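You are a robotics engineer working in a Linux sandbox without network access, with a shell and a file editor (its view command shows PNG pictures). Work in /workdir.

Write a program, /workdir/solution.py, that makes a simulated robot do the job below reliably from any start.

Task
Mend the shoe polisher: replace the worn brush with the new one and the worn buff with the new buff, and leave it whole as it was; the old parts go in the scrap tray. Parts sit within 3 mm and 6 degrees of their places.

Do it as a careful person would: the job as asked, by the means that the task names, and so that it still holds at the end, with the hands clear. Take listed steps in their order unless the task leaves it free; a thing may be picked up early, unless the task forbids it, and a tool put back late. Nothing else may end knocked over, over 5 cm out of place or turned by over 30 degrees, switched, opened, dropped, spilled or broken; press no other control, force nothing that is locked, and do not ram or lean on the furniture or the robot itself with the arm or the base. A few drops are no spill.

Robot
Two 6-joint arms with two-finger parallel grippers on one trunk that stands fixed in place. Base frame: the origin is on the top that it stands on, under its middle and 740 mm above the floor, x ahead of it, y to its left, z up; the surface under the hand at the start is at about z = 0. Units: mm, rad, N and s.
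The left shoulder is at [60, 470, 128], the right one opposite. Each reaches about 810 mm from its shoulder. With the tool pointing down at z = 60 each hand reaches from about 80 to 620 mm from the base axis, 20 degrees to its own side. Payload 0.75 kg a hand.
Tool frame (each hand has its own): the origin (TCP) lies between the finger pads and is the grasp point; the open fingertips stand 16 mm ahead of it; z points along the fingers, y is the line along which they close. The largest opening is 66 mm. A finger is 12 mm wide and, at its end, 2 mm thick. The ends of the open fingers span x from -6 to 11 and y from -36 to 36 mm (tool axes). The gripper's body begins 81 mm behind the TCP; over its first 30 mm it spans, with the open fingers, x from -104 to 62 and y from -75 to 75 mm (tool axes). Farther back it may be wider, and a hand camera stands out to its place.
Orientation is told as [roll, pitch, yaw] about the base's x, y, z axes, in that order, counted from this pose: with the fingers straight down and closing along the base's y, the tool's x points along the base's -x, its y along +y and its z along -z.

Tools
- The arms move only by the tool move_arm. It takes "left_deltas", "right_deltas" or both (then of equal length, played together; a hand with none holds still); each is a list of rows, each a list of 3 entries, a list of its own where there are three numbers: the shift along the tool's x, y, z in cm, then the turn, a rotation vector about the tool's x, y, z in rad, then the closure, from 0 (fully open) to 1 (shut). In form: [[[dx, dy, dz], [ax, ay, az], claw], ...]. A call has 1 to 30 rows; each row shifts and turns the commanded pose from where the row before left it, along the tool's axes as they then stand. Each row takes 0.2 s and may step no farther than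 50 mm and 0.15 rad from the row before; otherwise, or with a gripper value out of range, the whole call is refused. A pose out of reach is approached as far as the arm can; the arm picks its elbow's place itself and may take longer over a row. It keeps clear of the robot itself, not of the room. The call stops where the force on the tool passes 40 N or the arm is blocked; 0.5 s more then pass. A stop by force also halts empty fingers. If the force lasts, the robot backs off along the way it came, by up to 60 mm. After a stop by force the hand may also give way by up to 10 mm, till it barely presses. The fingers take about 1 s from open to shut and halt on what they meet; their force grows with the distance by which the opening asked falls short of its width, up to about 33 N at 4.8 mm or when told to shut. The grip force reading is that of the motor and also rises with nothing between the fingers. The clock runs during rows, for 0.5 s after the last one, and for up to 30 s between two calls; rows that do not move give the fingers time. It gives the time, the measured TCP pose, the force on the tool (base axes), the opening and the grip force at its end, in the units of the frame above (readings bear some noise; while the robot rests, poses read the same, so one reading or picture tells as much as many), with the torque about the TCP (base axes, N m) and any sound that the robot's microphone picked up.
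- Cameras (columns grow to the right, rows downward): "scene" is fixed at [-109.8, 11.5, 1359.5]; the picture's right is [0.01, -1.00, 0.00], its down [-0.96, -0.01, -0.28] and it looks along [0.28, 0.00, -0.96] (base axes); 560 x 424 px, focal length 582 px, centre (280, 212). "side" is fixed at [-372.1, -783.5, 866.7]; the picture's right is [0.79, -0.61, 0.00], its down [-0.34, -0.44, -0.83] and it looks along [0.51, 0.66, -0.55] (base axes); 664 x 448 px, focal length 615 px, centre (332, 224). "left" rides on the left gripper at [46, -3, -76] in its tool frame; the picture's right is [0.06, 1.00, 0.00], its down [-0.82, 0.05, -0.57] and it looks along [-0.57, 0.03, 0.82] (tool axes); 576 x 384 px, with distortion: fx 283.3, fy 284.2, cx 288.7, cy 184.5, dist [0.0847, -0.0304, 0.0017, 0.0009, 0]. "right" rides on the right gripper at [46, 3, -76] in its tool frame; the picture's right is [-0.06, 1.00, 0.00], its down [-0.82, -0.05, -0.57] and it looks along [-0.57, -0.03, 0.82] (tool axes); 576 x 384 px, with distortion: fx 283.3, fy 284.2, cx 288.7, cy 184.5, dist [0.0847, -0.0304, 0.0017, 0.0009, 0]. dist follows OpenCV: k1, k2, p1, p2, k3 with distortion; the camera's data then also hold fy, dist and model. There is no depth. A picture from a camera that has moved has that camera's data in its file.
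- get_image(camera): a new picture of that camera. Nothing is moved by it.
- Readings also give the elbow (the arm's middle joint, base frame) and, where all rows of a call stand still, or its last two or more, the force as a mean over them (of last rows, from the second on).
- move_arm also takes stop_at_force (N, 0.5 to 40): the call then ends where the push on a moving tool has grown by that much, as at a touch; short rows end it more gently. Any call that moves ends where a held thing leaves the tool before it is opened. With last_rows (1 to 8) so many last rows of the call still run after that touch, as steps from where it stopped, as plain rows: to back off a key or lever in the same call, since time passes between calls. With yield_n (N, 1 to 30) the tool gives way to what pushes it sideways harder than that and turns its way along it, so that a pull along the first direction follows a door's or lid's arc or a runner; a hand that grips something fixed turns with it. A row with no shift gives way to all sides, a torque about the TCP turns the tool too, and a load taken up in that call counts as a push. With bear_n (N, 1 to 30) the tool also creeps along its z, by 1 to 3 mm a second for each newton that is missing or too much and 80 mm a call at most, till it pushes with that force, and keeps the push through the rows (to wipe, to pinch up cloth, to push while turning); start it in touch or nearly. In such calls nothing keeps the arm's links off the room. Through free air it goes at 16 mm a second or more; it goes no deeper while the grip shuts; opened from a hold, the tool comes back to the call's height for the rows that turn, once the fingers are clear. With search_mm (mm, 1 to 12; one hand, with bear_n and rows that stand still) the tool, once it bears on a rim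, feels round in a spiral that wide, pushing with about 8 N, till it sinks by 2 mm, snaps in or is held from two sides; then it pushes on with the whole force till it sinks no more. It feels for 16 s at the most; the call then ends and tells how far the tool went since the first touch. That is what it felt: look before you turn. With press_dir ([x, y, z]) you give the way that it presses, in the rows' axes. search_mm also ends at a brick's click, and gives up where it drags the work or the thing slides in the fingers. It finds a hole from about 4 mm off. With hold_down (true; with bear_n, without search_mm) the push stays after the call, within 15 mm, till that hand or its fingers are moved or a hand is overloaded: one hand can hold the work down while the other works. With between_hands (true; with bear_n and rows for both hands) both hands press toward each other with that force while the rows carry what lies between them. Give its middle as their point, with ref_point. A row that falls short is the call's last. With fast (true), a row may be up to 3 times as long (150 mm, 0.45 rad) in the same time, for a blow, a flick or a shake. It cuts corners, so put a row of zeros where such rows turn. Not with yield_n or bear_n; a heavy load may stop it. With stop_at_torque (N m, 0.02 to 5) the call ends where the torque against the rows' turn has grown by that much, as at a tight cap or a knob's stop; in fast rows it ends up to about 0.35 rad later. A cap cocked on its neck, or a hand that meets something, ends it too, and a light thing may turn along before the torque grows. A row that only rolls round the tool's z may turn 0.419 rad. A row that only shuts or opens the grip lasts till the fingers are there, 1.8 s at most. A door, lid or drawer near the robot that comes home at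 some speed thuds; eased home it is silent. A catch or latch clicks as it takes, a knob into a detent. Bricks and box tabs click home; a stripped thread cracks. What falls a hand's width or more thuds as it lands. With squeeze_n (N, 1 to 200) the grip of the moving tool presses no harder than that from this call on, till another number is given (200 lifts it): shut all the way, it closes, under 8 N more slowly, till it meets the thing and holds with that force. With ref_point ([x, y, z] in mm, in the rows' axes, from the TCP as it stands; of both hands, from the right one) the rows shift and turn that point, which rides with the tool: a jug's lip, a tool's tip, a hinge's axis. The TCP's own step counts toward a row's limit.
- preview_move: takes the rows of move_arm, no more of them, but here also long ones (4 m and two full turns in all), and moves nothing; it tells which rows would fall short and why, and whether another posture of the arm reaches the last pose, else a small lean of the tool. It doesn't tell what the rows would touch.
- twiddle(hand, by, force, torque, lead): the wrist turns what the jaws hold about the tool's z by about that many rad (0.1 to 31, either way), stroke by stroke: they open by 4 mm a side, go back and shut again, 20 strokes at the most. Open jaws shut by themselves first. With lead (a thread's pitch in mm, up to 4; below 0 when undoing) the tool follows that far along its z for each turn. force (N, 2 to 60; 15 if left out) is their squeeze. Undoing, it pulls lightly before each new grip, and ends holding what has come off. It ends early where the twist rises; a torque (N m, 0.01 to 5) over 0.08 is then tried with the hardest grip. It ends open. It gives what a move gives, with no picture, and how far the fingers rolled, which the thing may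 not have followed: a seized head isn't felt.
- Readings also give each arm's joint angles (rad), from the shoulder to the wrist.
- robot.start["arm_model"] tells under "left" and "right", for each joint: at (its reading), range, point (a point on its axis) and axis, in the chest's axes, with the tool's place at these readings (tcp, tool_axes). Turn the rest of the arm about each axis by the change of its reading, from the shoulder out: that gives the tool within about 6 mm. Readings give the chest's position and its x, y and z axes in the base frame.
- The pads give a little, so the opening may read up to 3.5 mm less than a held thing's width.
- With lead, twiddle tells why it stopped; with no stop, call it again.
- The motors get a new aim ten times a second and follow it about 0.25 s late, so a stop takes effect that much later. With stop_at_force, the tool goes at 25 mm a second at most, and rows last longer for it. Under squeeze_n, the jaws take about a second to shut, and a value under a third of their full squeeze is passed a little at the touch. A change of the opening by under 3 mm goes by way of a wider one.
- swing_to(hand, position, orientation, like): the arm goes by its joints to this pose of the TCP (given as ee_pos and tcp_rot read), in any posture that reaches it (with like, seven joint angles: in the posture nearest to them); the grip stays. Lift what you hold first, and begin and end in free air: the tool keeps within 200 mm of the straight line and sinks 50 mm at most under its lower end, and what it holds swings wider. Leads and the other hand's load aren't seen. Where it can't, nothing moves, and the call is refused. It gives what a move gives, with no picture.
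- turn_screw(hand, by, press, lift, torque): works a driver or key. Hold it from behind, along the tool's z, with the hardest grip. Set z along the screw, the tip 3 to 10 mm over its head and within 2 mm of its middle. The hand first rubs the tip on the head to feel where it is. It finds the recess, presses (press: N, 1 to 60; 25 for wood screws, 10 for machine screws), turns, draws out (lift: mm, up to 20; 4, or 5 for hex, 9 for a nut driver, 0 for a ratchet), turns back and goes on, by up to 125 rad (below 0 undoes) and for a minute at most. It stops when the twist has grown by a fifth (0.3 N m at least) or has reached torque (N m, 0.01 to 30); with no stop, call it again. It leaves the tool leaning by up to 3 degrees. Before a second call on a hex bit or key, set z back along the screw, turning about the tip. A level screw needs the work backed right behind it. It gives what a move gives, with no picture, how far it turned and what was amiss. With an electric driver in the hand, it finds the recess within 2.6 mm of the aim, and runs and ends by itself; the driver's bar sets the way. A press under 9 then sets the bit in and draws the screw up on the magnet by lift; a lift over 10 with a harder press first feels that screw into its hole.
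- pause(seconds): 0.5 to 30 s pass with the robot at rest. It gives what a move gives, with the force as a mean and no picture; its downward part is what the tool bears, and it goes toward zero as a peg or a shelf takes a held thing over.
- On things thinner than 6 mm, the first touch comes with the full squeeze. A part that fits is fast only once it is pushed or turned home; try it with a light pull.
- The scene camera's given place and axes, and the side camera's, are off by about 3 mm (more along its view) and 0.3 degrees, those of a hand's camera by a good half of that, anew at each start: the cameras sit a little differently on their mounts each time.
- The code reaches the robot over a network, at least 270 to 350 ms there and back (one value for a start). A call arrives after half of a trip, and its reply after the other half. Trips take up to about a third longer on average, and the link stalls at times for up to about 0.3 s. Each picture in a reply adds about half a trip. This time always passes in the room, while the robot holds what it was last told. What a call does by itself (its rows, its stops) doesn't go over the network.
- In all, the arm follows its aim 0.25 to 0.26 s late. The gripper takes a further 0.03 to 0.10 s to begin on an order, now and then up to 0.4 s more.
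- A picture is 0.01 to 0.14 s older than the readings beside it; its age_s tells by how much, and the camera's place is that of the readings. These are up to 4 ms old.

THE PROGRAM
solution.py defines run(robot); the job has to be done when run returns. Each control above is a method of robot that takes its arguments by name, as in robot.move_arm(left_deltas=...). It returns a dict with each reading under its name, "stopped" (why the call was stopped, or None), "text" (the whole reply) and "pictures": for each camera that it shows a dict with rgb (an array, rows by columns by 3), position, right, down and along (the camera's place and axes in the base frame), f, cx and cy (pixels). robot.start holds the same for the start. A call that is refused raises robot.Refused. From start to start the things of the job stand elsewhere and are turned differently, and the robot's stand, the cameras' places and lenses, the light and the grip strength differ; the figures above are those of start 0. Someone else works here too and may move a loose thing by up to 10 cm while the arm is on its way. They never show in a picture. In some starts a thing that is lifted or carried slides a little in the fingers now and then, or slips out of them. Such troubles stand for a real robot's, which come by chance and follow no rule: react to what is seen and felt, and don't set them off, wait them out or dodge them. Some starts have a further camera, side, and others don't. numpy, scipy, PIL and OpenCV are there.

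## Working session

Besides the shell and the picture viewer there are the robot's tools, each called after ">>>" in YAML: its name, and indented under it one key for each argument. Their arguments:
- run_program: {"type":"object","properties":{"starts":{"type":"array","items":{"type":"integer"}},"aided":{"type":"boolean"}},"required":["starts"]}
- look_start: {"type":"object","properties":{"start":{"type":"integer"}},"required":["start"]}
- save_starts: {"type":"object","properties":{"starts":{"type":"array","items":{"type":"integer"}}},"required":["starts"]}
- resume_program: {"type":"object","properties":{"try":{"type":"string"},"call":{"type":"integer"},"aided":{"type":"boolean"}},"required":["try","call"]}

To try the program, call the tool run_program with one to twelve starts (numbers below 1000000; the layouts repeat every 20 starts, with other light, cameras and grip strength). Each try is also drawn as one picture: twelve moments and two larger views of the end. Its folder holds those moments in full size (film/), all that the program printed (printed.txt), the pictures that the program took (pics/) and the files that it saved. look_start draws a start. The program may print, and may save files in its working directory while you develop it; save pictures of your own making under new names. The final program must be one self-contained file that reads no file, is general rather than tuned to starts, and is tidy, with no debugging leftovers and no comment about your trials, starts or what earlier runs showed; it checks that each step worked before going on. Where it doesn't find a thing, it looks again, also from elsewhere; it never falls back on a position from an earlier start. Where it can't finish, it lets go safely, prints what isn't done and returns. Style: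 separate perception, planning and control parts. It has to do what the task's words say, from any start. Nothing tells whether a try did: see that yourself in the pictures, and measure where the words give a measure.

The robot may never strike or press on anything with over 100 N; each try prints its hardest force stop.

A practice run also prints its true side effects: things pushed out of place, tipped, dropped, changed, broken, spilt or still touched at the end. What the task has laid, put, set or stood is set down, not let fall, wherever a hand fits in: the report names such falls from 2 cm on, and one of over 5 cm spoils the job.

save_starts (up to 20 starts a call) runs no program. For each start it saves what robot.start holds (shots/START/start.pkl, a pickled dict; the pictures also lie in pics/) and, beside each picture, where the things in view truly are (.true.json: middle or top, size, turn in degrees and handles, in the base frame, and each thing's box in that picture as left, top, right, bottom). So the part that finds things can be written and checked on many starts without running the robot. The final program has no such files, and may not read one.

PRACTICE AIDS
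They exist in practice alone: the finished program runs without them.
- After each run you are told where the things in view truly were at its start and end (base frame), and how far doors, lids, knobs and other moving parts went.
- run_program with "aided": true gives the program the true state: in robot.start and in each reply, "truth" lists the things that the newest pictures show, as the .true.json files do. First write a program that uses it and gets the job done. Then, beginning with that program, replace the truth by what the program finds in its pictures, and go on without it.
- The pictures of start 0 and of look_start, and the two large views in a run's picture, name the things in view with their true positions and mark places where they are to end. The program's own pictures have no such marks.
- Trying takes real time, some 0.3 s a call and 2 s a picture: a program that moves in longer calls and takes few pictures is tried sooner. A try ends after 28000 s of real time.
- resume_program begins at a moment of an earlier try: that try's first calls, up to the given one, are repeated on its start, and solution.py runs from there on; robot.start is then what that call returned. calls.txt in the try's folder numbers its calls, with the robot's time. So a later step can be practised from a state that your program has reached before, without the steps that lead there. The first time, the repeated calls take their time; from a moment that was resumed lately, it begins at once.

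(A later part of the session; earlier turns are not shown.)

```bash
cd /workdir && cat src/a_head.py src/b_view.py src/d_survey.py
```

```text
"""Mend the shoe polisher: change its brush and its buff for the new ones.

Each end of the shaft carries a wheel, a spacer and a snap-on cap.  The hand on
that side takes the three off, lays the worn wheel in the scrap tray and puts the
new wheel, the spacer and the cap back on.  The arms' readings are off by an
amount that changes with the posture, so each grasp and each insertion is aimed
with the hand's own camera.

Parts of this file: geometry, perception, planning, control, the job.
Units: mm, rad, N, in the robot's base frame.
"""
import itertools

import cv2
import numpy as np
from scipy import sparse
from scipy.sparse.csgraph import connected_components
from scipy.spatial import cKDTree
from scipy.spatial.transform import Rotation


class Mishap(Exception):
    """A step did not work; it may be tried again."""


class Failure(Exception):
    """The job cannot be finished."""


# =============================================================================
# Geometry
# =============================================================================
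UP = np.array([0.0, 0.0, 1.0])
AHEAD = np.array([1.0, 0.0, 0.0])
TOOL_DOWN = np.diag([-1.0, 1.0, -1.0])


def unit(v):
    v = np.asarray(v, float)
    return v / np.linalg.norm(v)


def level(v):
    """The horizontal direction of a vector."""
    return unit([v[0], v[1], 0.0])


def turn(vector):
    """The rotation matrix of a rotation vector."""
    return cv2.Rodrigues(np.asarray(vector, float))[0]


def turn_of(matrix):
    """The rotation vector of a rotation matrix."""
    return cv2.Rodrigues(matrix)[0][:, 0]


def turn_between(a, b):
    """The smallest rotation that takes direction a to direction b."""
    normal = np.cross(a, b)
    sine = np.linalg.norm(normal)
    return turn(normal / max(sine, 1e-9) * np.arctan2(sine, a @ b))


def angle_between(a, b):
    return float(np.arctan2(np.linalg.norm(np.cross(a, b)), a @ b))


def frame(z, x=None):
    """Axes (as columns) with the given z, and with x as near as can be to the given x."""
    z = unit(z)
    if x is None:
        x = UP if abs(z[2]) < 0.9 else AHEAD
    x = unit(x - z * (x @ z))
    return np.column_stack([x, np.cross(z, x), z])


def heading(yaw):
    return np.array([np.cos(yaw), np.sin(yaw), 0.0])


def on_bench(point):
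    """Whether a point lies in the part of the bench that the arms can work on."""
    return -60 < point[0] < 680 and abs(point[1]) < 580


def grid(reach, step):
    """Horizontal shifts that cover a disc, the shortest first."""
    line = np.arange(-np.floor(reach / step), reach / step + 1e-6) * step
    shifts = np.array([[x, y, 0.0] for x in line for y in line if np.hypot(x, y) <= reach + step / 2])
    return shifts[np.argsort(np.linalg.norm(shifts, axis=1), kind="stable")]


def circle(radius, z, count=16):
    return np.array([heading(angle) * radius + UP * z for angle in np.arange(count) * 2 * np.pi / count])


def nearest_axes(columns):
    """Exact axes from rounded ones."""
    return Rotation.from_matrix(np.array(columns, float).T).as_matrix()


def cross_matrices(vectors):
    return np.cross(np.eye(3), vectors[:, None])


class Pose:
    """A place p and axes R."""

    def __init__(self, p, R):
        self.p, self.R = np.array(p, float), np.array(R, float)

    @property
    def axis(self):
        return self.R[:, 2]

    def __mul__(self, other):
        return Pose(self.p + self.R @ other.p, self.R @ other.R)

    def inverse(self):
        return Pose(-self.R.T @ self.p, self.R.T)

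    def apply(self, points):
        return np.asarray(points) @ self.R.T + self.p

    def local(self, points):
        return (np.asarray(points) - self.p) @ self.R

    def moved(self, shift):
        return Pose(self.p + shift, self.R)

    def along(self, distance):
        return self.moved(self.axis * distance)

    def spun(self, vector):
        """This pose turned about its own axes."""
        return Pose(self.p, self.R @ turn(vector))

    def flipped(self):
        return self.spun([np.pi, 0, 0])

    def nudged(self, step):
        """This pose shifted by step[:3] and turned about its place by step[3:]."""
        return Pose(self.p + step[:3], turn(step[3:]) @ self.R)

    def step_to(self, other):
        return np.concatenate([other.p - self.p, turn_of(other.R @ self.R.T)])

    def apart(self, other):
        """How far a hand-sized thing moves between the two poses."""
        span = self.step_to(other)
        return max(np.linalg.norm(span[:3]), 60 * np.linalg.norm(span[3:]))

    def towards(self, other, share):
        return self.nudged(self.step_to(other) * share)


def nearest_on(poses, point):
    """The pose on the line through these poses that comes nearest to the point."""
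    line = [a.towards(b, share) for a, b in zip(poses, poses[1:]) for share in np.linspace(0, 1, 11)]
    return min(line, key=lambda pose: np.linalg.norm(pose.p - point))


def tool_reading(reply, side):
    angles = reply[side + "_tcp_rot"]
    return Pose(reply[side + "_ee_pos"], Rotation.from_euler("xyz", angles).as_matrix() @ TOOL_DOWN)


def camera_reading(picture):
    return Pose(picture["position"], nearest_axes([picture[name] for name in ("right", "down", "along")]))


class Linkage:
    """An arm's joints and camera, with the errors of its readings.

    errors: shift and turn of the arm's foot, offsets of the six joints, shift and turn of
    the camera on its mount.  Joint angles are always those that the motors read.
    """

    spread = np.array([5.0] * 3 + [0.008] * 3 + [0.012] * 3 + [0.06] * 3 + [1.8] * 3 + [0.003] * 3)

    def __init__(self, start, side):
        model = start["arm_model"][side]
        chest = Pose(start["chest position"], nearest_axes(start["chest axes"]))
        self.moving = [i for i, (low, high) in enumerate(model["range"]) if high > low]
        self.zero = np.array(model["at"])[self.moving]
        self.limits = np.array(model["range"])[self.moving]
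        self.points = chest.apply(np.array(model["point"])[self.moving])
        self.axes = np.array([chest.R @ unit(model["axis"][i]) for i in self.moving])
        self.tool = chest * Pose(model["tcp"], nearest_axes(model["tool_axes"]))
        self.mount = tool_reading(start, side).inverse() * camera_reading(start["pictures"][side])
        self.shoulder = self.points[1]
        self.errors = np.zeros(18)

    def unfold(self, joints):
        """The tool's pose as it is read, and the joints' places and axes."""
        R, shift = np.eye(3), np.zeros(3)
        points, axes = np.empty((6, 3)), np.empty((6, 3))
        for i, angle in enumerate(joints - self.zero):
            points[i], axes[i] = R @ self.points[i] + shift, R @ self.axes[i]
            R = R @ turn(self.axes[i] * angle)
            shift = points[i] - R @ self.points[i]
        return Pose(shift, R) * self.tool, points, axes

    def solve(self, reading, joints):
        """The joint angles, next to the given ones, at which the tool reads so."""
        scale = np.array([1, 1, 1, 200, 200, 200.0])
        for _ in range(40):
            tool, points, axes = self.unfold(joints)
            miss = tool.step_to(reading) * scale
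            if miss @ miss < 1e-4:
                break
            rates = np.hstack([np.cross(axes, tool.p - points), axes]) * scale
            step = np.linalg.solve(rates @ rates.T + np.eye(6), rates @ miss)
            joints = joints + step / max(1.0, np.abs(step).max() / 0.3)
        return joints

    def _foot(self, errors):
        R = turn(errors[3:6])
        return Pose(errors[:3] + self.shoulder - R @ self.shoulder, R)

    def true_tool(self, joints, errors=None):
        errors = self.errors if errors is None else errors
        return self._foot(errors) * self.unfold(joints + errors[6:12])[0]

    def true_camera(self, joints, errors):
        return self.true_tool(joints, errors) * self.mount.nudged(errors[12:])

    def joints_for(self, pose, joints):
        """The joint angles, next to the given ones, that put the tool truly at this pose."""
        offsets = self.errors[6:12]
        return self.solve(self._foot(self.errors).inverse() * pose, joints + offsets) - offsets


class Stand:
    """A fixed camera, with the errors of its given place."""

    spread = np.array([3.5] * 3 + [0.005] * 3)

    def __init__(self, picture):
        self.given = camera_reading(picture)
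        self.errors = np.zeros(6)

    def true_camera(self, joints, errors):
        return self.given.nudged(errors)


# =============================================================================
# Perception: pictures
# =============================================================================
FINGER_SECTIONS = [(17, -4, 10, 2), (1, -7, 14.5, 6.5), (-15, -10, 19, 11), (-30, -15, 23.5, 16.5),
                   (-45, -20, 28, 22), (-60, -22, 30, 24)]
"""A finger's cross-sections: tool z, least and greatest tool x, thickness."""

WOOD = np.array([0.07, -0.24])
COLOURS = {"green": (-1.5, -0.2, -0.2, 0.28), "red": (0.24, 4.0, -0.1, 0.6), "brown": (0.22, 0.9, -0.8, -0.12),
           "yellow": (-0.1, 0.24, -3.0, -0.36), "table": (-0.07, 0.08, -0.12, 0.08)}
"""Ranges of log(red / green) and log(blue / green), counted from those of the table's wood."""


class View:
    """A picture, taken from a Stand or from a Linkage whose fingers hide part of it."""

    def __init__(self, picture, carrier, joints=None, opening=0.0):
        self.rgb = np.asarray(picture["rgb"], np.float32)
        self.height, self.width = self.rgb.shape[:2]
        self.focal = np.array([picture["f"], picture.get("fy", picture["f"])], float)
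        self.centre = np.array([picture["cx"], picture["cy"]], float) - 0.5
        self.dist = np.array(picture.get("dist", np.zeros(5)), float)
        self.carrier, self.joints, self.opening = carrier, joints, opening
        if joints is not None:
            self.joints = carrier.solve(camera_reading(picture) * carrier.mount.inverse(), joints)
        self.place()
        self.covered = np.zeros((self.height, self.width), np.uint8)
        if joints is not None:
            self._cover_fingers()
        red, green, blue = cv2.split(cv2.GaussianBlur(self.rgb, (0, 0), 0.7))
        self.tones = cv2.merge([(red + green + blue) / 3, 1.3 * (red - green), 1.3 * (green - blue)])
        self.redness = np.log((red + 6) * (blue + 6) / (green + 6) ** 2)
        self._edge_maps, self._chroma, self._sums = None, None, {}

    def place(self):
        """Work out the camera's pose from what is now known of its carrier's errors."""
        self.pose = self.carrier.true_camera(self.joints, self.carrier.errors)
        self.tool = None if self.joints is None else self.carrier.true_tool(self.joints)

    def _cover_fingers(self):
        for side in (-1, 1):
            corners = np.array([[x, side * (self.opening / 2 + y), z]
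                                for z, x0, x1, thick in FINGER_SECTIONS
                                for x in (x0, x1) for y in (0, thick)])
            seen = self.pose.local(self.tool.apply(corners))
            pixels = seen[:, :2] / np.maximum(seen[:, 2:], 8.0) * self.focal + self.centre
            cv2.fillConvexPoly(self.covered, cv2.convexHull(pixels.astype(np.int32)), 1)
        self.covered = cv2.dilate(self.covered, np.ones((9, 9), np.uint8))

    def project(self, points):
        seen = self.pose.local(points)
        xy = seen[..., :2] / np.maximum(seen[..., 2:], 1.0)
        x, y = xy[..., 0], xy[..., 1]
        r2 = np.minimum(x * x + y * y, 2.0)
        k1, k2, p1, p2, k3 = self.dist
        gain = 1 + r2 * (k1 + r2 * (k2 + r2 * k3))
        bent = np.stack([x * gain + 2 * p1 * x * y + p2 * (r2 + 2 * x * x),
                         y * gain + p1 * (r2 + 2 * y * y) + 2 * p2 * x * y], -1)
        return bent * self.focal + self.centre

    def slopes(self, pixels):
        """The pixels' places on the plane one unit ahead of the camera."""
        bent = (np.asarray(pixels, float).reshape(-1, 1, 2) - self.centre) / self.focal
        return cv2.undistortPoints(bent, np.eye(3), self.dist)[:, 0]

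    def rays(self, pixels):
        """Unit directions in the base frame through these pixels."""
        xy = self.slopes(pixels)
        rays = np.column_stack([xy, np.ones(len(xy))]) @ self.pose.R.T
        return rays / np.linalg.norm(rays, axis=1, keepdims=True)

    def at_height(self, pixels, z):
        """Where the rays through these pixels reach the height z."""
        rays = self.rays(pixels)
        return self.pose.p + rays * ((z - self.pose.p[2]) / np.minimum(rays[:, 2:], -1e-3))

    def pixel_size(self, point):
        return max(self.pose.local(point)[2], 30.0) / self.focal[0]

    def shows(self, points, margin=3):
        """Which points lie in the picture and not behind a finger."""
        pixels = np.round(self.project(points)).astype(int)
        limit = np.array([self.width, self.height]) - 1
        shown = np.all((pixels >= margin) & (pixels <= limit - margin), -1)
        shown &= self.pose.local(points)[..., 2] > 25
        pixels = np.clip(pixels, 0, limit)
        covered = self.covered[pixels[..., 1], pixels[..., 0]] > 0
        if self.tool is not None:
            covered &= np.abs(self.tool.local(points)[..., 1]) > self.opening / 2 - 3
        return shown & ~covered

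    def sample(self, image, pixels, how=cv2.INTER_LINEAR):
        """The image's values at an array of pixel positions."""
        flat = np.asarray(pixels, np.float32).reshape(len(pixels), -1, 2)
        values = cv2.remap(image, flat, None, how, borderMode=cv2.BORDER_REPLICATE)
        return values.reshape(pixels.shape[:-1] + image.shape[2:])

    def coloured(self, colour):
        """Which pixels have this colour."""
        if self._chroma is None:
            logs = np.log(cv2.GaussianBlur(self.rgb, (0, 0), 0.9) + 6)
            chroma = logs[..., [0, 2]] - logs[..., 1:2]
            wood = np.all(np.abs(chroma - WOOD) < 0.15, -1) & (logs[..., 1] > np.median(logs[..., 1]))
            reference = np.median(chroma[wood], 0) if wood.sum() > 2000 else WOOD
            self._chroma = chroma - reference, logs[..., 1] - np.percentile(logs[..., 1], 80)
        (chroma, light), (r0, r1, b0, b1) = self._chroma, COLOURS[colour]
        inside = (chroma[..., 0] > r0) & (chroma[..., 0] < r1) & (chroma[..., 1] > b0) & (chroma[..., 1] < b1)
        return inside & (self.covered == 0) & (light > (-0.8 if colour == "table" else -2.3))

    def running_sums(self, colour):
        """Along each row, the sum of the evidence for a thing of this colour; bare table counts against."""
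        if colour not in self._sums:
            filled = cv2.morphologyEx(self.coloured(colour).astype(np.uint8), cv2.MORPH_CLOSE, np.ones((7, 7)))
            evidence = np.pad(np.where(self.coloured("table"), -0.7, filled), 1)
            self._sums[colour] = (np.cumsum(evidence, 1) - evidence / 2).astype(np.float32)
        return self._sums[colour]

    def blobs(self, mask, height, least):
        """The places, at this height, of the mask's patches that cover at least so many square mm."""
        mask = cv2.morphologyEx(mask.astype(np.uint8), cv2.MORPH_CLOSE, np.ones((3, 3)))
        _, _, stats, middles = cv2.connectedComponentsWithStats(mask)
        if len(stats) < 2:
            return []
        places = self.at_height(middles[1:], height)
        areas = stats[1:, 4] * (self.pose.local(places)[:, 2] / self.focal[0]) ** 2
        return [places[i] for i in np.argsort(-areas) if areas[i] > least and on_bench(places[i])]

    def edge_maps(self, count=12):
        """For each direction of a normal, how strong an edge there is near each pixel (0 to 1)."""
        if self._edge_maps is None:
            light = cv2.GaussianBlur(self.tones[..., 0], (0, 0), 4) + 20
            gx = cv2.Sobel(self.tones, cv2.CV_32F, 1, 0, scale=1 / 8) / light[..., None]
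            gy = cv2.Sobel(self.tones, cv2.CV_32F, 0, 1, scale=1 / 8) / light[..., None]
            xx, xy, yy = (cv2.GaussianBlur((a * b).sum(2), (0, 0), 0.8)
                          for a, b in ((gx, gx), (gx, gy), (gy, gy)))
            maps = []
            for angle in np.arange(count) * np.pi / count:
                c, s = float(np.cos(angle)), float(np.sin(angle))
                across = c * c * xx + 2 * c * s * xy + s * s * yy
                strength = np.sqrt(np.maximum(across - 4 * (xx + yy - across), 0))
                maps.append(strength / (strength + 0.04))
            self._edge_maps = np.array(maps)
        return self._edge_maps


# =============================================================================
# Perception: calibrating the arms on what their cameras see
# =============================================================================
class Survey:
    """Pictures of the room at rest, adjusted together to find the errors of their carriers."""

    def __init__(self):
        self.views, self.slopes, self.marks, self.links = [], [], [], []
        self.points = np.zeros((0, 3))
        self.support = {}

    def add(self, view):
        """Find the picture's features, and link them with those of the earlier pictures."""
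        light = view.rgb.mean(2)
        mask = cv2.erode(((light > 0.3 * np.median(light)) & (view.covered == 0)).astype(np.uint8),
                         np.ones((5, 5)))
        spots, marks = cv2.SIFT_create(1800, 3, 0.008, 12).detectAndCompute(light.astype(np.uint8), mask)
        if len(spots) < 30:
            return
        marks = np.sqrt(marks / marks.sum(1, keepdims=True))
        slopes = view.slopes(np.array([spot.pt for spot in spots]) - 0.25)
        first, earlier = sum(map(len, self.slopes)), 0
        for old_slopes, old_marks in zip(self.slopes, self.marks):
            likeness = marks @ old_marks.T
            two = np.sqrt(np.maximum(1 - np.partition(likeness, -2, axis=1)[:, -2:], 0))
            new = np.flatnonzero(two[:, 1] < 0.77 * two[:, 0])
            old = likeness[new].argmax(1)
            if len(new) >= 12:
                _, agree = cv2.findEssentialMat(slopes[new], old_slopes[old], np.eye(3),
                                                cv2.RANSAC, 0.999, 1.2 / view.focal[0])
                if agree is not None and agree.sum() >= 12:
                    self.links.append(np.column_stack([first + new, earlier + old])[agree[:, 0] > 0])
            earlier += len(old_slopes)
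        self.views.append(view)
        self.slopes.append(slopes)
        self.marks.append(marks)

    def _tracks(self):
        """For each sighting of a linked feature: its picture, its point and its slopes."""
        pictures = np.repeat(np.arange(len(self.views)), [len(s) for s in self.slopes])
        links = np.vstack(self.links)
        graph = sparse.coo_matrix((np.ones(len(links)), links.T), shape=(len(pictures),) * 2)
        _, points = connected_components(graph, directed=False)
        sizes = np.bincount(points)
        distinct = np.bincount(np.unique(points * len(self.views) + pictures) // len(self.views))
        keep = ((sizes > 1) & (sizes == distinct))[points]
        return pictures[keep], np.unique(points[keep], return_inverse=True)[1], np.vstack(self.slopes)[keep]

    def _rates(self, carriers):
        """How each camera's pose changes with each error."""
        rows = []
        for view in self.views:
            row = []
            for carrier in carriers:
                block = np.zeros((6, len(carrier.errors)))
                for i, step in enumerate(np.diag(carrier.spread * 0.01) if carrier is view.carrier else ()):
                    moved = carrier.true_camera(view.joints, carrier.errors + step)
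                    block[:, i] = view.pose.step_to(moved) / step[i]
                row.append(block)
            rows.append(np.hstack(row))
        return np.array(rows)

    def adjust(self):
        """Bundle adjustment of the carriers' errors and the points; the table is put at z = 0."""
        if not self.links:
            return
        picture, point, slopes = self._tracks()
        carriers = list(dict.fromkeys(view.carrier for view in self.views))
        spread = np.concatenate([carrier.spread for carrier in carriers])
        focal = np.array([view.focal[0] for view in self.views])[picture]
        per_point = sparse.csr_matrix((np.ones(len(point)), (point, np.arange(len(point)))))

        def summed(values):
            return (per_point @ values.reshape(len(values), -1)).reshape((-1,) + values.shape[1:])

        for stage, blur in enumerate(np.repeat([20, 10, 5, 2.5, 1.2, 0.7], 4)):
            eyes = np.array([view.pose.p for view in self.views])[picture]
            axes = np.array([view.pose.R for view in self.views])[picture]
            if stage % 4 == 0 and blur > 2:
                rays = np.einsum("nij,nj->ni", axes, np.column_stack([slopes, np.ones(len(slopes))]))
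                rays /= np.linalg.norm(rays, axis=1, keepdims=True)
                across = 1.001 * np.eye(3) - rays[:, :, None] * rays[:, None]
                places = np.linalg.solve(summed(across), summed(across @ (eyes + 350 * rays)[..., None]))[..., 0]
            sight = places[point] - eyes
            seen = np.einsum("nji,nj->ni", axes, sight)
            depth = np.maximum(seen[:, 2:], 20)
            miss = (slopes - seen[:, :2] / depth) * focal[:, None]
            misfit = np.linalg.norm(miss, axis=1) / blur
            weight = ((seen[:, 2] > 30) / (1 + misfit ** 2) ** (2 if blur < 2 else 1) / blur ** 2)[:, None, None]
            lens = np.concatenate([np.broadcast_to(np.eye(2), (len(seen), 2, 2)),
                                   -(seen[:, :2] / depth)[..., None]], 2) * (focal[:, None] / depth)[..., None]
            by_point = lens @ axes.transpose(0, 2, 1)
            by_error = np.concatenate([-by_point, by_point @ cross_matrices(sight)], 2) @ self._rates(carriers)[picture]

            weighted = (weight * by_point).transpose(0, 2, 1)
            firmness = summed(weighted @ by_point) + np.eye(3) / 150 ** 2
            pull = summed(weighted @ miss[..., None])
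            if blur < 5:
                on_table = 0.2 / (2 * blur) ** 2 / (1 + (places[:, 2] / (2 * blur)) ** 2) ** 2
                firmness[:, 2, 2] += on_table
                pull[:, 2, 0] -= on_table * places[:, 2]
            coupling = summed(weighted @ by_error)
            follow = np.linalg.solve(firmness, coupling)
            flat, flat_follow = (weight * by_error).reshape(-1, len(spread)), follow.reshape(-1, len(spread))
            errors = np.concatenate([carrier.errors for carrier in carriers])
            step = np.linalg.solve(
                flat.T @ by_error.reshape(flat.shape) - coupling.reshape(flat_follow.shape).T @ flat_follow
                + np.diag(spread ** -2.0),
                flat.T @ miss.ravel() - flat_follow.T @ pull.ravel() - errors / spread ** 2)
            places += np.linalg.solve(firmness, pull)[..., 0] - follow @ step
            for carrier in carriers:
                carrier.errors, step = carrier.errors + step[:len(carrier.errors)], step[len(carrier.errors):]
            for view in self.views:
                view.place()

        sound = misfit < 1.5
        sharp = np.linalg.eigvalsh(firmness)[:, 0] > 1 / 5 ** 2
        self.points = places[(np.bincount(point, sound) >= 3) & sharp]
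        counts = np.bincount(picture, sound, len(self.views))
        self.support = {carrier: sum(count >= 25 for count, view in zip(counts, self.views) if view.carrier is carrier)
                        for carrier in carriers}
```

```bash
cd /workdir && cat src/e_fit.py src/f_figure.py src/g_things.py
```

```text
# =============================================================================
# Perception: fitting the outline of a known body
# =============================================================================
class Turned:
    """A body of revolution about its z axis.

    profile: (z, radius) corners with z rising; rings: (z, radius) of circles that show
    as lines; fuzzy: ranges of z whose outline is too rough to be of use; red: whether only
    edges with red on their inner side can belong to it.
    """

    def __init__(self, profile, rings=(), fuzzy=(), red=False):
        self.profile = np.array(profile, float)
        self.profile[:, 0] += np.arange(len(profile)) * 1e-4
        self.rings, self.fuzzy, self.red = list(rings), list(fuzzy), red
        steps = np.diff(self.profile, axis=0)
        self.normals = np.column_stack([-steps[:, 1], steps[:, 0]]) / np.hypot(*steps.T)[:, None]

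    def contains(self, points, skin=0.35):
        z, radius = points[..., 2], np.hypot(points[..., 0], points[..., 1])
        limit = np.minimum(*(np.interp(z + dz, *self.profile.T, left=0, right=0) for dz in (-skin, skin)))
        return radius < limit - skin

    def hides(self, points, eye):
        """Which points the body hides from the eye (all in its own frame)."""
        sight = eye - points
        reach = np.linalg.norm(sight, axis=1, keepdims=True)
        steps = np.minimum(np.geomspace(1.5, 220, 44)[None, :], reach)
        return self.contains(points[:, None] + (sight / reach)[:, None] * steps[..., None]).any(1)

    def contour(self, eye, spacing):
        """Points on the lines seen from the eye, and the steps along those lines."""
        points, steps = [], []
        off_axis, bearing = np.hypot(eye[0], eye[1]), np.arctan2(eye[1], eye[0])

        def facing(z, radius, normal, angles):
            return normal[0] * (eye[2] - z) + normal[1] * (off_axis * np.cos(angles - bearing) - radius)

        def add_arc(z, radius, keep=None):
            count = int(max(12, 2 * np.pi * radius / spacing))
            angles = np.arange(count) * 2 * np.pi / count
            angles = angles if keep is None else angles[keep(angles)]
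            c, s = np.cos(angles), np.sin(angles)
            points.append(np.column_stack([radius * c, radius * s, z + 0 * c]))
            steps.append(np.column_stack([-s, c, 0 * c]) * 2 * np.pi * radius / count)

        for z, radius in self.rings:
            add_arc(z, radius)
        for i, (start, end, normal) in enumerate(zip(self.profile, self.profile[1:], self.normals)):
            z, radius = start
            on_ring = any(np.hypot(z - rz, radius - rr) < 0.05 for rz, rr in self.rings)
            if i and radius > 0 and not on_ring:
                before = self.normals[i - 1]
                if before[0] * normal[1] - before[1] * normal[0] < 0:
                    add_arc(z, radius, lambda a: facing(z, radius, before, a) * facing(z, radius, normal, a) < 0)
            cosine = (normal[0] * (z - eye[2]) + normal[1] * radius) / max(normal[1] * off_axis, 1e-9)
            if abs(cosine) < 1:
                count = int(max(1, np.linalg.norm(end - start) / spacing))
                shares = (np.arange(count)[:, None] + 0.5) / count
                for angle in bearing + np.array([-1, 1]) * np.arccos(cosine):
                    lift = np.array([[0, 0, 1], [np.cos(angle), np.sin(angle), 0]])
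                    points.append((start + shares * (end - start)) @ lift)
                    steps.append(np.tile((end - start) @ lift / count, (count, 1)))
        points, steps = np.vstack(points), np.vstack(steps)
        keep = ~self.hides(points, eye)
        for low, high in self.fuzzy:
            keep &= (points[:, 2] < low) | (points[:, 2] > high) | (np.hypot(*points[:, :2].T) < 30)
        return points[keep], steps[keep]


class Outline:
    """The lines of a body at some pose as one view shows them."""

    def __init__(self, view, body, pose, screens=(), density=2.5):
        eye = view.pose.p
        points, steps = body.contour(pose.local(eye), density * view.pixel_size(pose.p))
        placed = pose.apply(points)
        keep = view.shows(placed)
        for screen, at in screens:
            keep &= ~screen.hides(at.local(placed), at.local(eye))
        self.whole = len(points)
        self.points, self.placed = points[keep], placed[keep]
        self.pixels = view.project(self.placed)
        along = (view.project(self.placed + 0.01 * steps[keep] @ pose.R.T) - self.pixels) * 100
        self.lengths = np.linalg.norm(along, axis=1) + 1e-9
        self.tangents = along / self.lengths[:, None]
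        self.normals = self.tangents[:, ::-1] * [1, -1]
        self.normals[np.sum((self.pixels - view.project(pose.p)) * self.normals, 1) < 0] *= -1
        self.red = body.red

    def rates(self, view, pose):
        """How far each point moves along its normal as the body is shifted and turned."""
        arms = self.placed - pose.p
        motions = np.array([0 * arms + e for e in np.eye(3)] + [np.cross(e, arms) for e in np.eye(3)])
        return ((view.project(self.placed + 1e-3 * motions) - self.pixels) * self.normals).sum(2).T * 1e3

    def nearest_edges(self, view, window):
        """How far along its normal each point has its edge, and how clear that edge is (0 to 1)."""
        offsets = np.arange(-window - 1.5, window + 1.6, 0.5)
        grid = (self.pixels[:, None, None] + offsets[None, :, None, None] * self.normals[:, None, None]
                + np.array([-1.5, 0, 1.5])[None, None, :, None] * self.tangents[:, None, None])
        patch = view.sample(view.tones, grid, cv2.INTER_CUBIC)
        light = patch[..., 0].mean((1, 2))[:, None] + 20
        strip = patch.mean(2)
        across = np.linalg.norm(strip[:, 2:] - strip[:, :-2], axis=2) / light
        along = np.linalg.norm(patch[:, 1:-1, 2] - patch[:, 1:-1, 0], axis=2) / 3 / light
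        before, here, after = across[:, :-2], across[:, 1:-1], across[:, 2:]
        clear = np.sqrt(np.maximum(here ** 2 - 4 * along[:, 1:-1] ** 2, 0))
        clear = clear / (clear + 0.04) * ((here >= before) & (here > after))
        offsets = offsets[2:-2]
        if self.red:
            inside, outside = (view.sample(view.redness, grid[:, 2:-2, 1] + step * self.normals[:, None])
                               for step in (-2, 2))
            clear *= np.clip(inside / 0.5, 0, 1) * np.clip((inside - outside) / 0.3, 0.35, 1)
        best = np.argmax(clear * np.exp(-0.5 * (offsets / (0.7 * window)) ** 2), 1)
        pick = np.arange(len(best)), best
        bend = np.minimum(before[pick] - 2 * here[pick] + after[pick], -1e-9)
        return offsets[best] + np.clip(0.25 * (before[pick] - after[pick]) / bend, -0.25, 0.25), clear[pick]


class Fit:
    """A fitted pose; score is the share of the outline that lies on clear edges."""

    def __init__(self, pose, score, length):
        self.pose, self.score, self.length = pose, score, length


def refine(views, body, start, prior, slack, screens=(), windows=(5, 4, 3, 2, 2, 1.5, 1.5)):
    """Draw the body's outline onto the pictures' edges.

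    slack: how far the pose may well lie from the prior (along its x, y, z, then about them).
    """
    pose, axes = start, np.kron(np.eye(2), prior.R)
    stiffness = axes @ np.diag(np.asarray(slack, float) ** -2) @ axes.T
    for window in windows:
        rows = []
        for view in views:
            outline = Outline(view, body, pose, screens)
            if len(outline.points) >= 8:
                rows.append(np.column_stack([*outline.nearest_edges(view, window), outline.lengths,
                                             outline.rates(view, pose)]))
        if not rows:
            return Fit(pose, 0.0, 0.0)
        rows = np.vstack(rows)
        (offsets, clear, lengths), rates = rows[:, :3].T, rows[:, 3:]
        drift, step = prior.step_to(pose), np.zeros(6)
        for _ in range(4):
            misfit = (offsets - rates @ step) / (0.35 * window)
            weights = 0.25 * lengths * clear ** 2 / (1 + misfit ** 2)
            step = np.linalg.solve(rates.T @ (rates * weights[:, None]) + stiffness,
                                   rates.T @ (weights * offsets) - stiffness @ drift)
        pose = pose.nudged(step)
    agree = clear * np.exp(-0.5 * ((offsets - rates @ step) / 0.8) ** 2)
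    return Fit(pose, float(agree @ lengths / lengths.sum()), float(lengths.sum()))


def sweep(view, body, guesses, reach, plane=None, screens=(), keep=5):
    """The poses within reach of some guess whose outlines match the picture best.

    The guesses slide in the plane with the given normal, else across the line of sight.
    """
    found = []
    for guess in guesses:
        outline = Outline(view, body, guess, screens, density=4)
        if len(outline.points) < max(10, 0.3 * outline.whole):
            continue
        maps = view.edge_maps()
        span = int(reach / view.pixel_size(guess.p)) + 1
        angles = np.arctan2(outline.normals[:, 1], outline.normals[:, 0])
        layers = np.round(angles / np.pi * len(maps)).astype(int) % len(maps)
        total = np.zeros((2 * span + 1, 2 * span + 1), np.float32)
        for layer, (u, v), length in zip(layers, np.round(outline.pixels).astype(int), outline.lengths):
            u0, v0 = max(u - span, 0), max(v - span, 0)
            patch = maps[layer, v0:v + span + 1, u0:u + span + 1]
            row, column = v0 - v + span, u0 - u + span
            total[row:row + patch.shape[0], column:column + patch.shape[1]] += length * patch
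        total = cv2.GaussianBlur(total / outline.lengths.sum(), (0, 0), 0.8)
        middle = outline.placed.mean(0)
        normal = view.pose.axis if plane is None else plane
        for _ in range(2):
            _, score, _, (u, v) = cv2.minMaxLoc(total)
            cv2.circle(total, (u, v), 6, 0, -1)
            ray = view.rays(view.project(middle) + [u - span, v - span])[0]
            shift = view.pose.p + ray * ((middle - view.pose.p) @ normal) / (ray @ normal) - middle
            if np.linalg.norm(shift) < 2 * reach:
                found.append((score, guess.moved(shift)))
    found.sort(key=lambda entry: -entry[0])
    return [pose for _, pose in found[:keep]]


def locate(views, body, guesses, reach, slack, plane=None, screens=(), prior=None):
    """Find a body that lies within reach of one of the guesses."""
    best = Fit(guesses[0], 0.0, 0.0)
    for view in views[-2:]:
        for start in sweep(view, body, guesses, reach, plane, screens):
            fit = refine(views, body, start, prior or start, slack, screens)
            best = max(best, fit, key=lambda entry: entry.score)
    return best


# =============================================================================
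# Perception: finding a thing by its colours
# =============================================================================
class Figure:
    """Convex pieces, each a colour and its corners, about a level z axis with x pointing up."""

    def __init__(self, *pieces):
        self.pieces = pieces

    def cover(self, views, pose, shifts):
        """For each shift of the pose, the evidence within the pieces' silhouettes; and their area."""
        evidence, area = np.zeros(len(shifts)), 1e-6
        for view, (colour, corners) in itertools.product(views, self.pieces):
            placed = pose.apply(corners)
            if view.pose.local(placed)[:, 2].min() < 45:
                continue
            hull = placed[cv2.convexHull(view.project(placed).astype(np.float32), returnPoints=False)[:, 0]]
            ring = np.vstack([np.linspace(a, b, int(np.linalg.norm(b - a) / 4) + 1, endpoint=False)
                              for a, b in zip(hull, np.roll(hull, -1, 0))])
            pixels = view.project(ring + shifts[:, None])
            rise = (np.roll(pixels[..., 1], -1, 1) - np.roll(pixels[..., 1], 1, 1)) / 2
            rise *= view.pixel_size(pose.p) ** 2
            evidence += (view.sample(view.running_sums(colour), pixels + 1) * rise).sum(1)
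            area += pixels[0, :, 0] @ rise[0]
        return evidence, area

    def match(self, views, guess, reach, swing):
        """The best pose within reach of the guess, and turned by no more than swing from it."""
        for _ in range(5):
            shifts, best = grid(reach, reach / 6), None
            for angle in np.linspace(-swing, swing, 2 * int(max(2, swing / 0.09)) + 1):
                turned = guess.nudged(np.array([0, 0, 0, 0, 0, angle]))
                evidence, area = self.cover(views, turned, shifts)
                evidence -= 1e-3 * (np.linalg.norm(shifts, axis=1) + 50 * abs(angle))
                if best is None or evidence.max() > best[0]:
                    best = evidence.max(), area, turned.moved(shifts[evidence.argmax()])
            guess, reach, swing = best[2], reach / 2.5, min(swing / 2, 0.12)
        return Fit(guess, best[0] / best[1], best[1])

    def find(self, view, height):
        """The best match anywhere on the bench."""
        colour, corners = self.pieces[0]
        _, length, width = np.ptp(corners, axis=0)
        places = view.blobs(view.coloured(colour), height, 0.12 * length * width)[:4]
        fits = [self.match([view], Pose(place, frame([0, 1, 0])), 0.35 * max(length, width), np.pi / 2)
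                for place in places]
        return max(fits, key=lambda fit: fit.score, default=Fit(None, 0.0, 0.0))


def drum_corners(radius, low, high):
    return np.vstack([circle(radius, low), circle(radius, high)])


def box_corners(*ranges):
    return np.array(list(itertools.product(*ranges)), float)


POLISHER_FIGURE = Figure(
    ("green", np.vstack([drum_corners(50, -55, 55), drum_corners(30, -75, 75),
                         box_corners((-90, -85), (-56, 56), (-66, 66))])),
    ("red", drum_corners(14, 152, 176)), ("red", drum_corners(14, -176, -152)))
TRAY_FIGURE = Figure(("red", np.vstack([box_corners((-15, 15), (-60, 60), (-145, 145)),
                                        box_corners((-15, 15), (-67.5, 67.5), (-138, 138))])))
WHEEL_FIGURES = {colour: Figure((colour, drum_corners(54, -18, 18))) for colour in ("brown", "yellow")}


# =============================================================================
# Perception: the things of the job
# =============================================================================
AXIS_HEIGHT = 95.0
SHOULDER, PIN_TIP = 152.6, 166.3
"""Places on the shaft are told as distances from the polisher's middle."""
CRADLED_HEIGHT = 62.5
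TRAY_HALF = np.array([15.0, 67.5, 145.0])
TRAY_FLOOR = 4.0


class Kind:
    """A kind of part; its z axis points outward on the shaft, and seat is the place of its middle."""

    def __init__(self, radius, half, seat, width, body):
        self.radius, self.half, self.seat, self.width, self.body = radius, half, seat, width, body
        self.skin = np.vstack([circle(radius, 0)] + [drum_corners(r, -half, half) for r in np.arange(radius, 0, -16)])

    def short_of(self, place):
        """How far the part is from its seat when its inner face is at this place on the shaft."""
        return place + self.half - self.seat

    def depth_below(self, pose):
        """How far the part reaches below its middle at this pose."""
        rise = abs(pose.axis[2])
        return self.half * rise + self.radius * np.sqrt(max(1 - rise ** 2, 0))


def mirrored(corners):
    return [(-z, radius) for z, radius in corners[::-1]] + corners


CAP = Kind(14.0, 12.0, 164.3, 28.0, Turned(
    [(-12, 0), (-12, 13.9), (10.7, 13.9), (12, 12.7), (12, 0)], red=True))
SPACER = Kind(21.0, 7.0, 144.8, 42.0, Turned(
    mirrored([(7, 21), (7, 0)]), rings=mirrored([(7, 21), (7, 7.7)])))
WHEEL = Kind(54.0, 18.0, 119.0, 35.0, Turned(
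    mirrored([(18, 53), (18, 0)]), rings=mirrored([(18, 22), (18, 7.5)]), fuzzy=[(-19, 19)]))
MOTOR = [(52, 49.9), (66, 43.5), (75, 29.4), (75, 12), (95, 12), (95, 24), (100.7, 24)]
BARE_POLISHER = Turned(
    mirrored(MOTOR + [(100.7, 5.9), (SHOULDER, 5.9), (SHOULDER, 3.9), (PIN_TIP, 3.9), (PIN_TIP, 0)]),
    rings=mirrored([(50.3, 50.2)]))
WHOLE_POLISHER = Turned(
    mirrored(MOTOR + [(100.7, 54), (137, 54), (137, 21), (152, 21), (152, 13.9), (174.7, 13.9),
                      (176, 12.7), (176, 0)]),
    rings=mirrored([(50.3, 50.2)]), fuzzy=[(-138, -100), (100, 138)])


class Part:
    """A loose part and where it was last seen or left."""

    def __init__(self, name, kind, pose, figure=None):
        self.name, self.kind, self.pose, self.figure = name, kind, pose, figure
        self.cradle, self.lost = None, False


class End:
    """One end of the shaft with its parts; the frame's z points outward from the polisher's middle."""

    def __init__(self, name, pose, new):
        self.name, self.pose, self.new = name, pose, new
        self.worn = Part("worn " + name, WHEEL, pose.along(WHEEL.seat))
        self.spacer = Part(name + " spacer", SPACER, pose.along(SPACER.seat))
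        self.cap = Part(name + " cap", CAP, pose.along(CAP.seat))

    def place_of(self, pose):
        return self.pose.local(pose.p)[2]

    def carries(self, part):
        """Whether the part is on the shaft."""
        x, y, place = self.pose.local(part.pose.p)
        return np.hypot(x, y) < 6 and 0 < place - part.kind.half < PIN_TIP


def find_polisher(views, guess):
    """The polisher's exact pose, its z axis pointing to the robot's left."""
    fit = locate(views, WHOLE_POLISHER, [guess.moved(UP * dz) for dz in (-3, 0, 3)], 20,
                 [4, 8, 8, 0.03, 0.01, 0.01], UP)
    axis = fit.pose.axis * np.sign(fit.pose.axis[1])
    return Fit(Pose(fit.pose.p, frame(axis)), fit.score, fit.length)


def rim_lightness(views, wheel):
    """How light the top of a wheel's rim looks beside the table; bristles are lighter than a worn buff."""
    angles = np.linspace(-0.6, 0.6, 15)
    rim = wheel.apply([[52 * np.cos(a), 52 * np.sin(a), z] for a in angles for z in range(-10, 11, 4)])
    shares = []
    for view in views:
        shown = view.shows(rim)
        if shown.mean() > 0.7 and view.coloured("table").sum() > 2000:
            light = view.sample(view.tones, view.project(rim[shown])[None])[0, :, 0]
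            shares.append(np.percentile(light, 85) / np.median(view.tones[..., 0][view.coloured("table")]))
    return float(np.median(shares)) if shares else 0.0


def find_on_shaft(views, end, part, screens):
    """A part that sits somewhere on the shaft."""
    places = np.arange(part.kind.seat - 2, PIN_TIP + part.kind.half, 3.0)
    guesses = [end.pose.along(place) for place in places]
    fits = [refine(views, part.kind.body, guess, guess, [0.7, 0.7, 4, 0.02, 0.02, 0.01], screens)
            for guess in guesses]
    return max(fits, key=lambda fit: fit.score * min(fit.length / 60, 1))


def find_in_hand(view, kind, expected, screens=()):
    """A held part, which may have slid along the finger pads or tipped between them.

    The y axis of the expected pose of a cap or spacer is the line along which the fingers close.
    """
    if kind is WHEEL:
        return locate([view], kind.body, [expected], 25, [15, 15, 0.5, 0.02, 0.02, 0.01],
                      expected.axis, screens, expected)
    guesses = [expected.moved(view.pose.axis * depth) for depth in (0, -4, 4, -8, 8)]
    slid = locate([view], kind.body, guesses, 10, [3, 0.8, 3, 0.02, 0.02, 0.01], None, screens, expected)
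    guesses = [guess.spun([0, tip, 0]) for guess in guesses for tip in (-0.17, 0.17, -0.35, 0.35)]
    tipped = locate([view], kind.body, guesses, 10, [6, 0.8, 6, 0.02, 0.2, 0.01], None, screens, expected)
    return tipped if tipped.score > slid.score + 0.05 else slid


def resting_poses(kind, point, floor):
    """The ways in which a part can rest with its middle over the point."""
    place = np.array([point[0], point[1], floor])
    standing = Pose(place + UP * kind.half, np.eye(3))
    yaws = np.arange(8) * np.pi / 8
    return [standing] + [Pose(place + UP * kind.radius, frame(heading(yaw))) for yaw in yaws]


def resting_slack(pose):
    """How a resting part may move without leaving its support."""
    return [8, 8, 0.8, 0.02, 0.02, 0.01] if abs(pose.axis[2]) > 0.7 else [0.8, 8, 8, 0.3, 0.02, 0.01]


def find_resting(views, kind, guesses, reach, screens):
    """A part that rests within reach of one of the guesses."""
    best = Fit(guesses[0], 0.0, 0.0)
    for standing in (True, False):
        alike = [guess for guess in guesses if (abs(guess.axis[2]) > 0.7) == standing]
        if alike:
            fit = locate(views, kind.body, alike, reach, resting_slack(alike[0]), UP, screens)
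            best = max(best, fit, key=lambda entry: entry.score)
    return best


def find_strays(view, kind, floor, screens):
    """The fits of a part anywhere in the picture, the best first; floor gives the height of the ground."""
    edges = cv2.blur(view.edge_maps().max(0), (9, 9)) * (view.covered == 0)
    starts = []
    for v, u in itertools.product(range(24, view.height, 48), range(24, view.width, 48)):
        place = view.at_height([[u, v]], kind.half)[0]
        size = view.pixel_size(place)
        if on_bench(place) and size < 1.6 and edges[v - 24:v + 24, u - 24:u + 24].max() > 0.2:
            starts += sweep(view, kind.body, resting_poses(kind, place, floor(place)), 30 * size, UP, screens, 2)
    fits = [refine([view], kind.body, start, start, resting_slack(start), screens) for start in starts]
    return sorted((fit for fit in fits if fit.length > 45), key=lambda fit: -fit.score)
```

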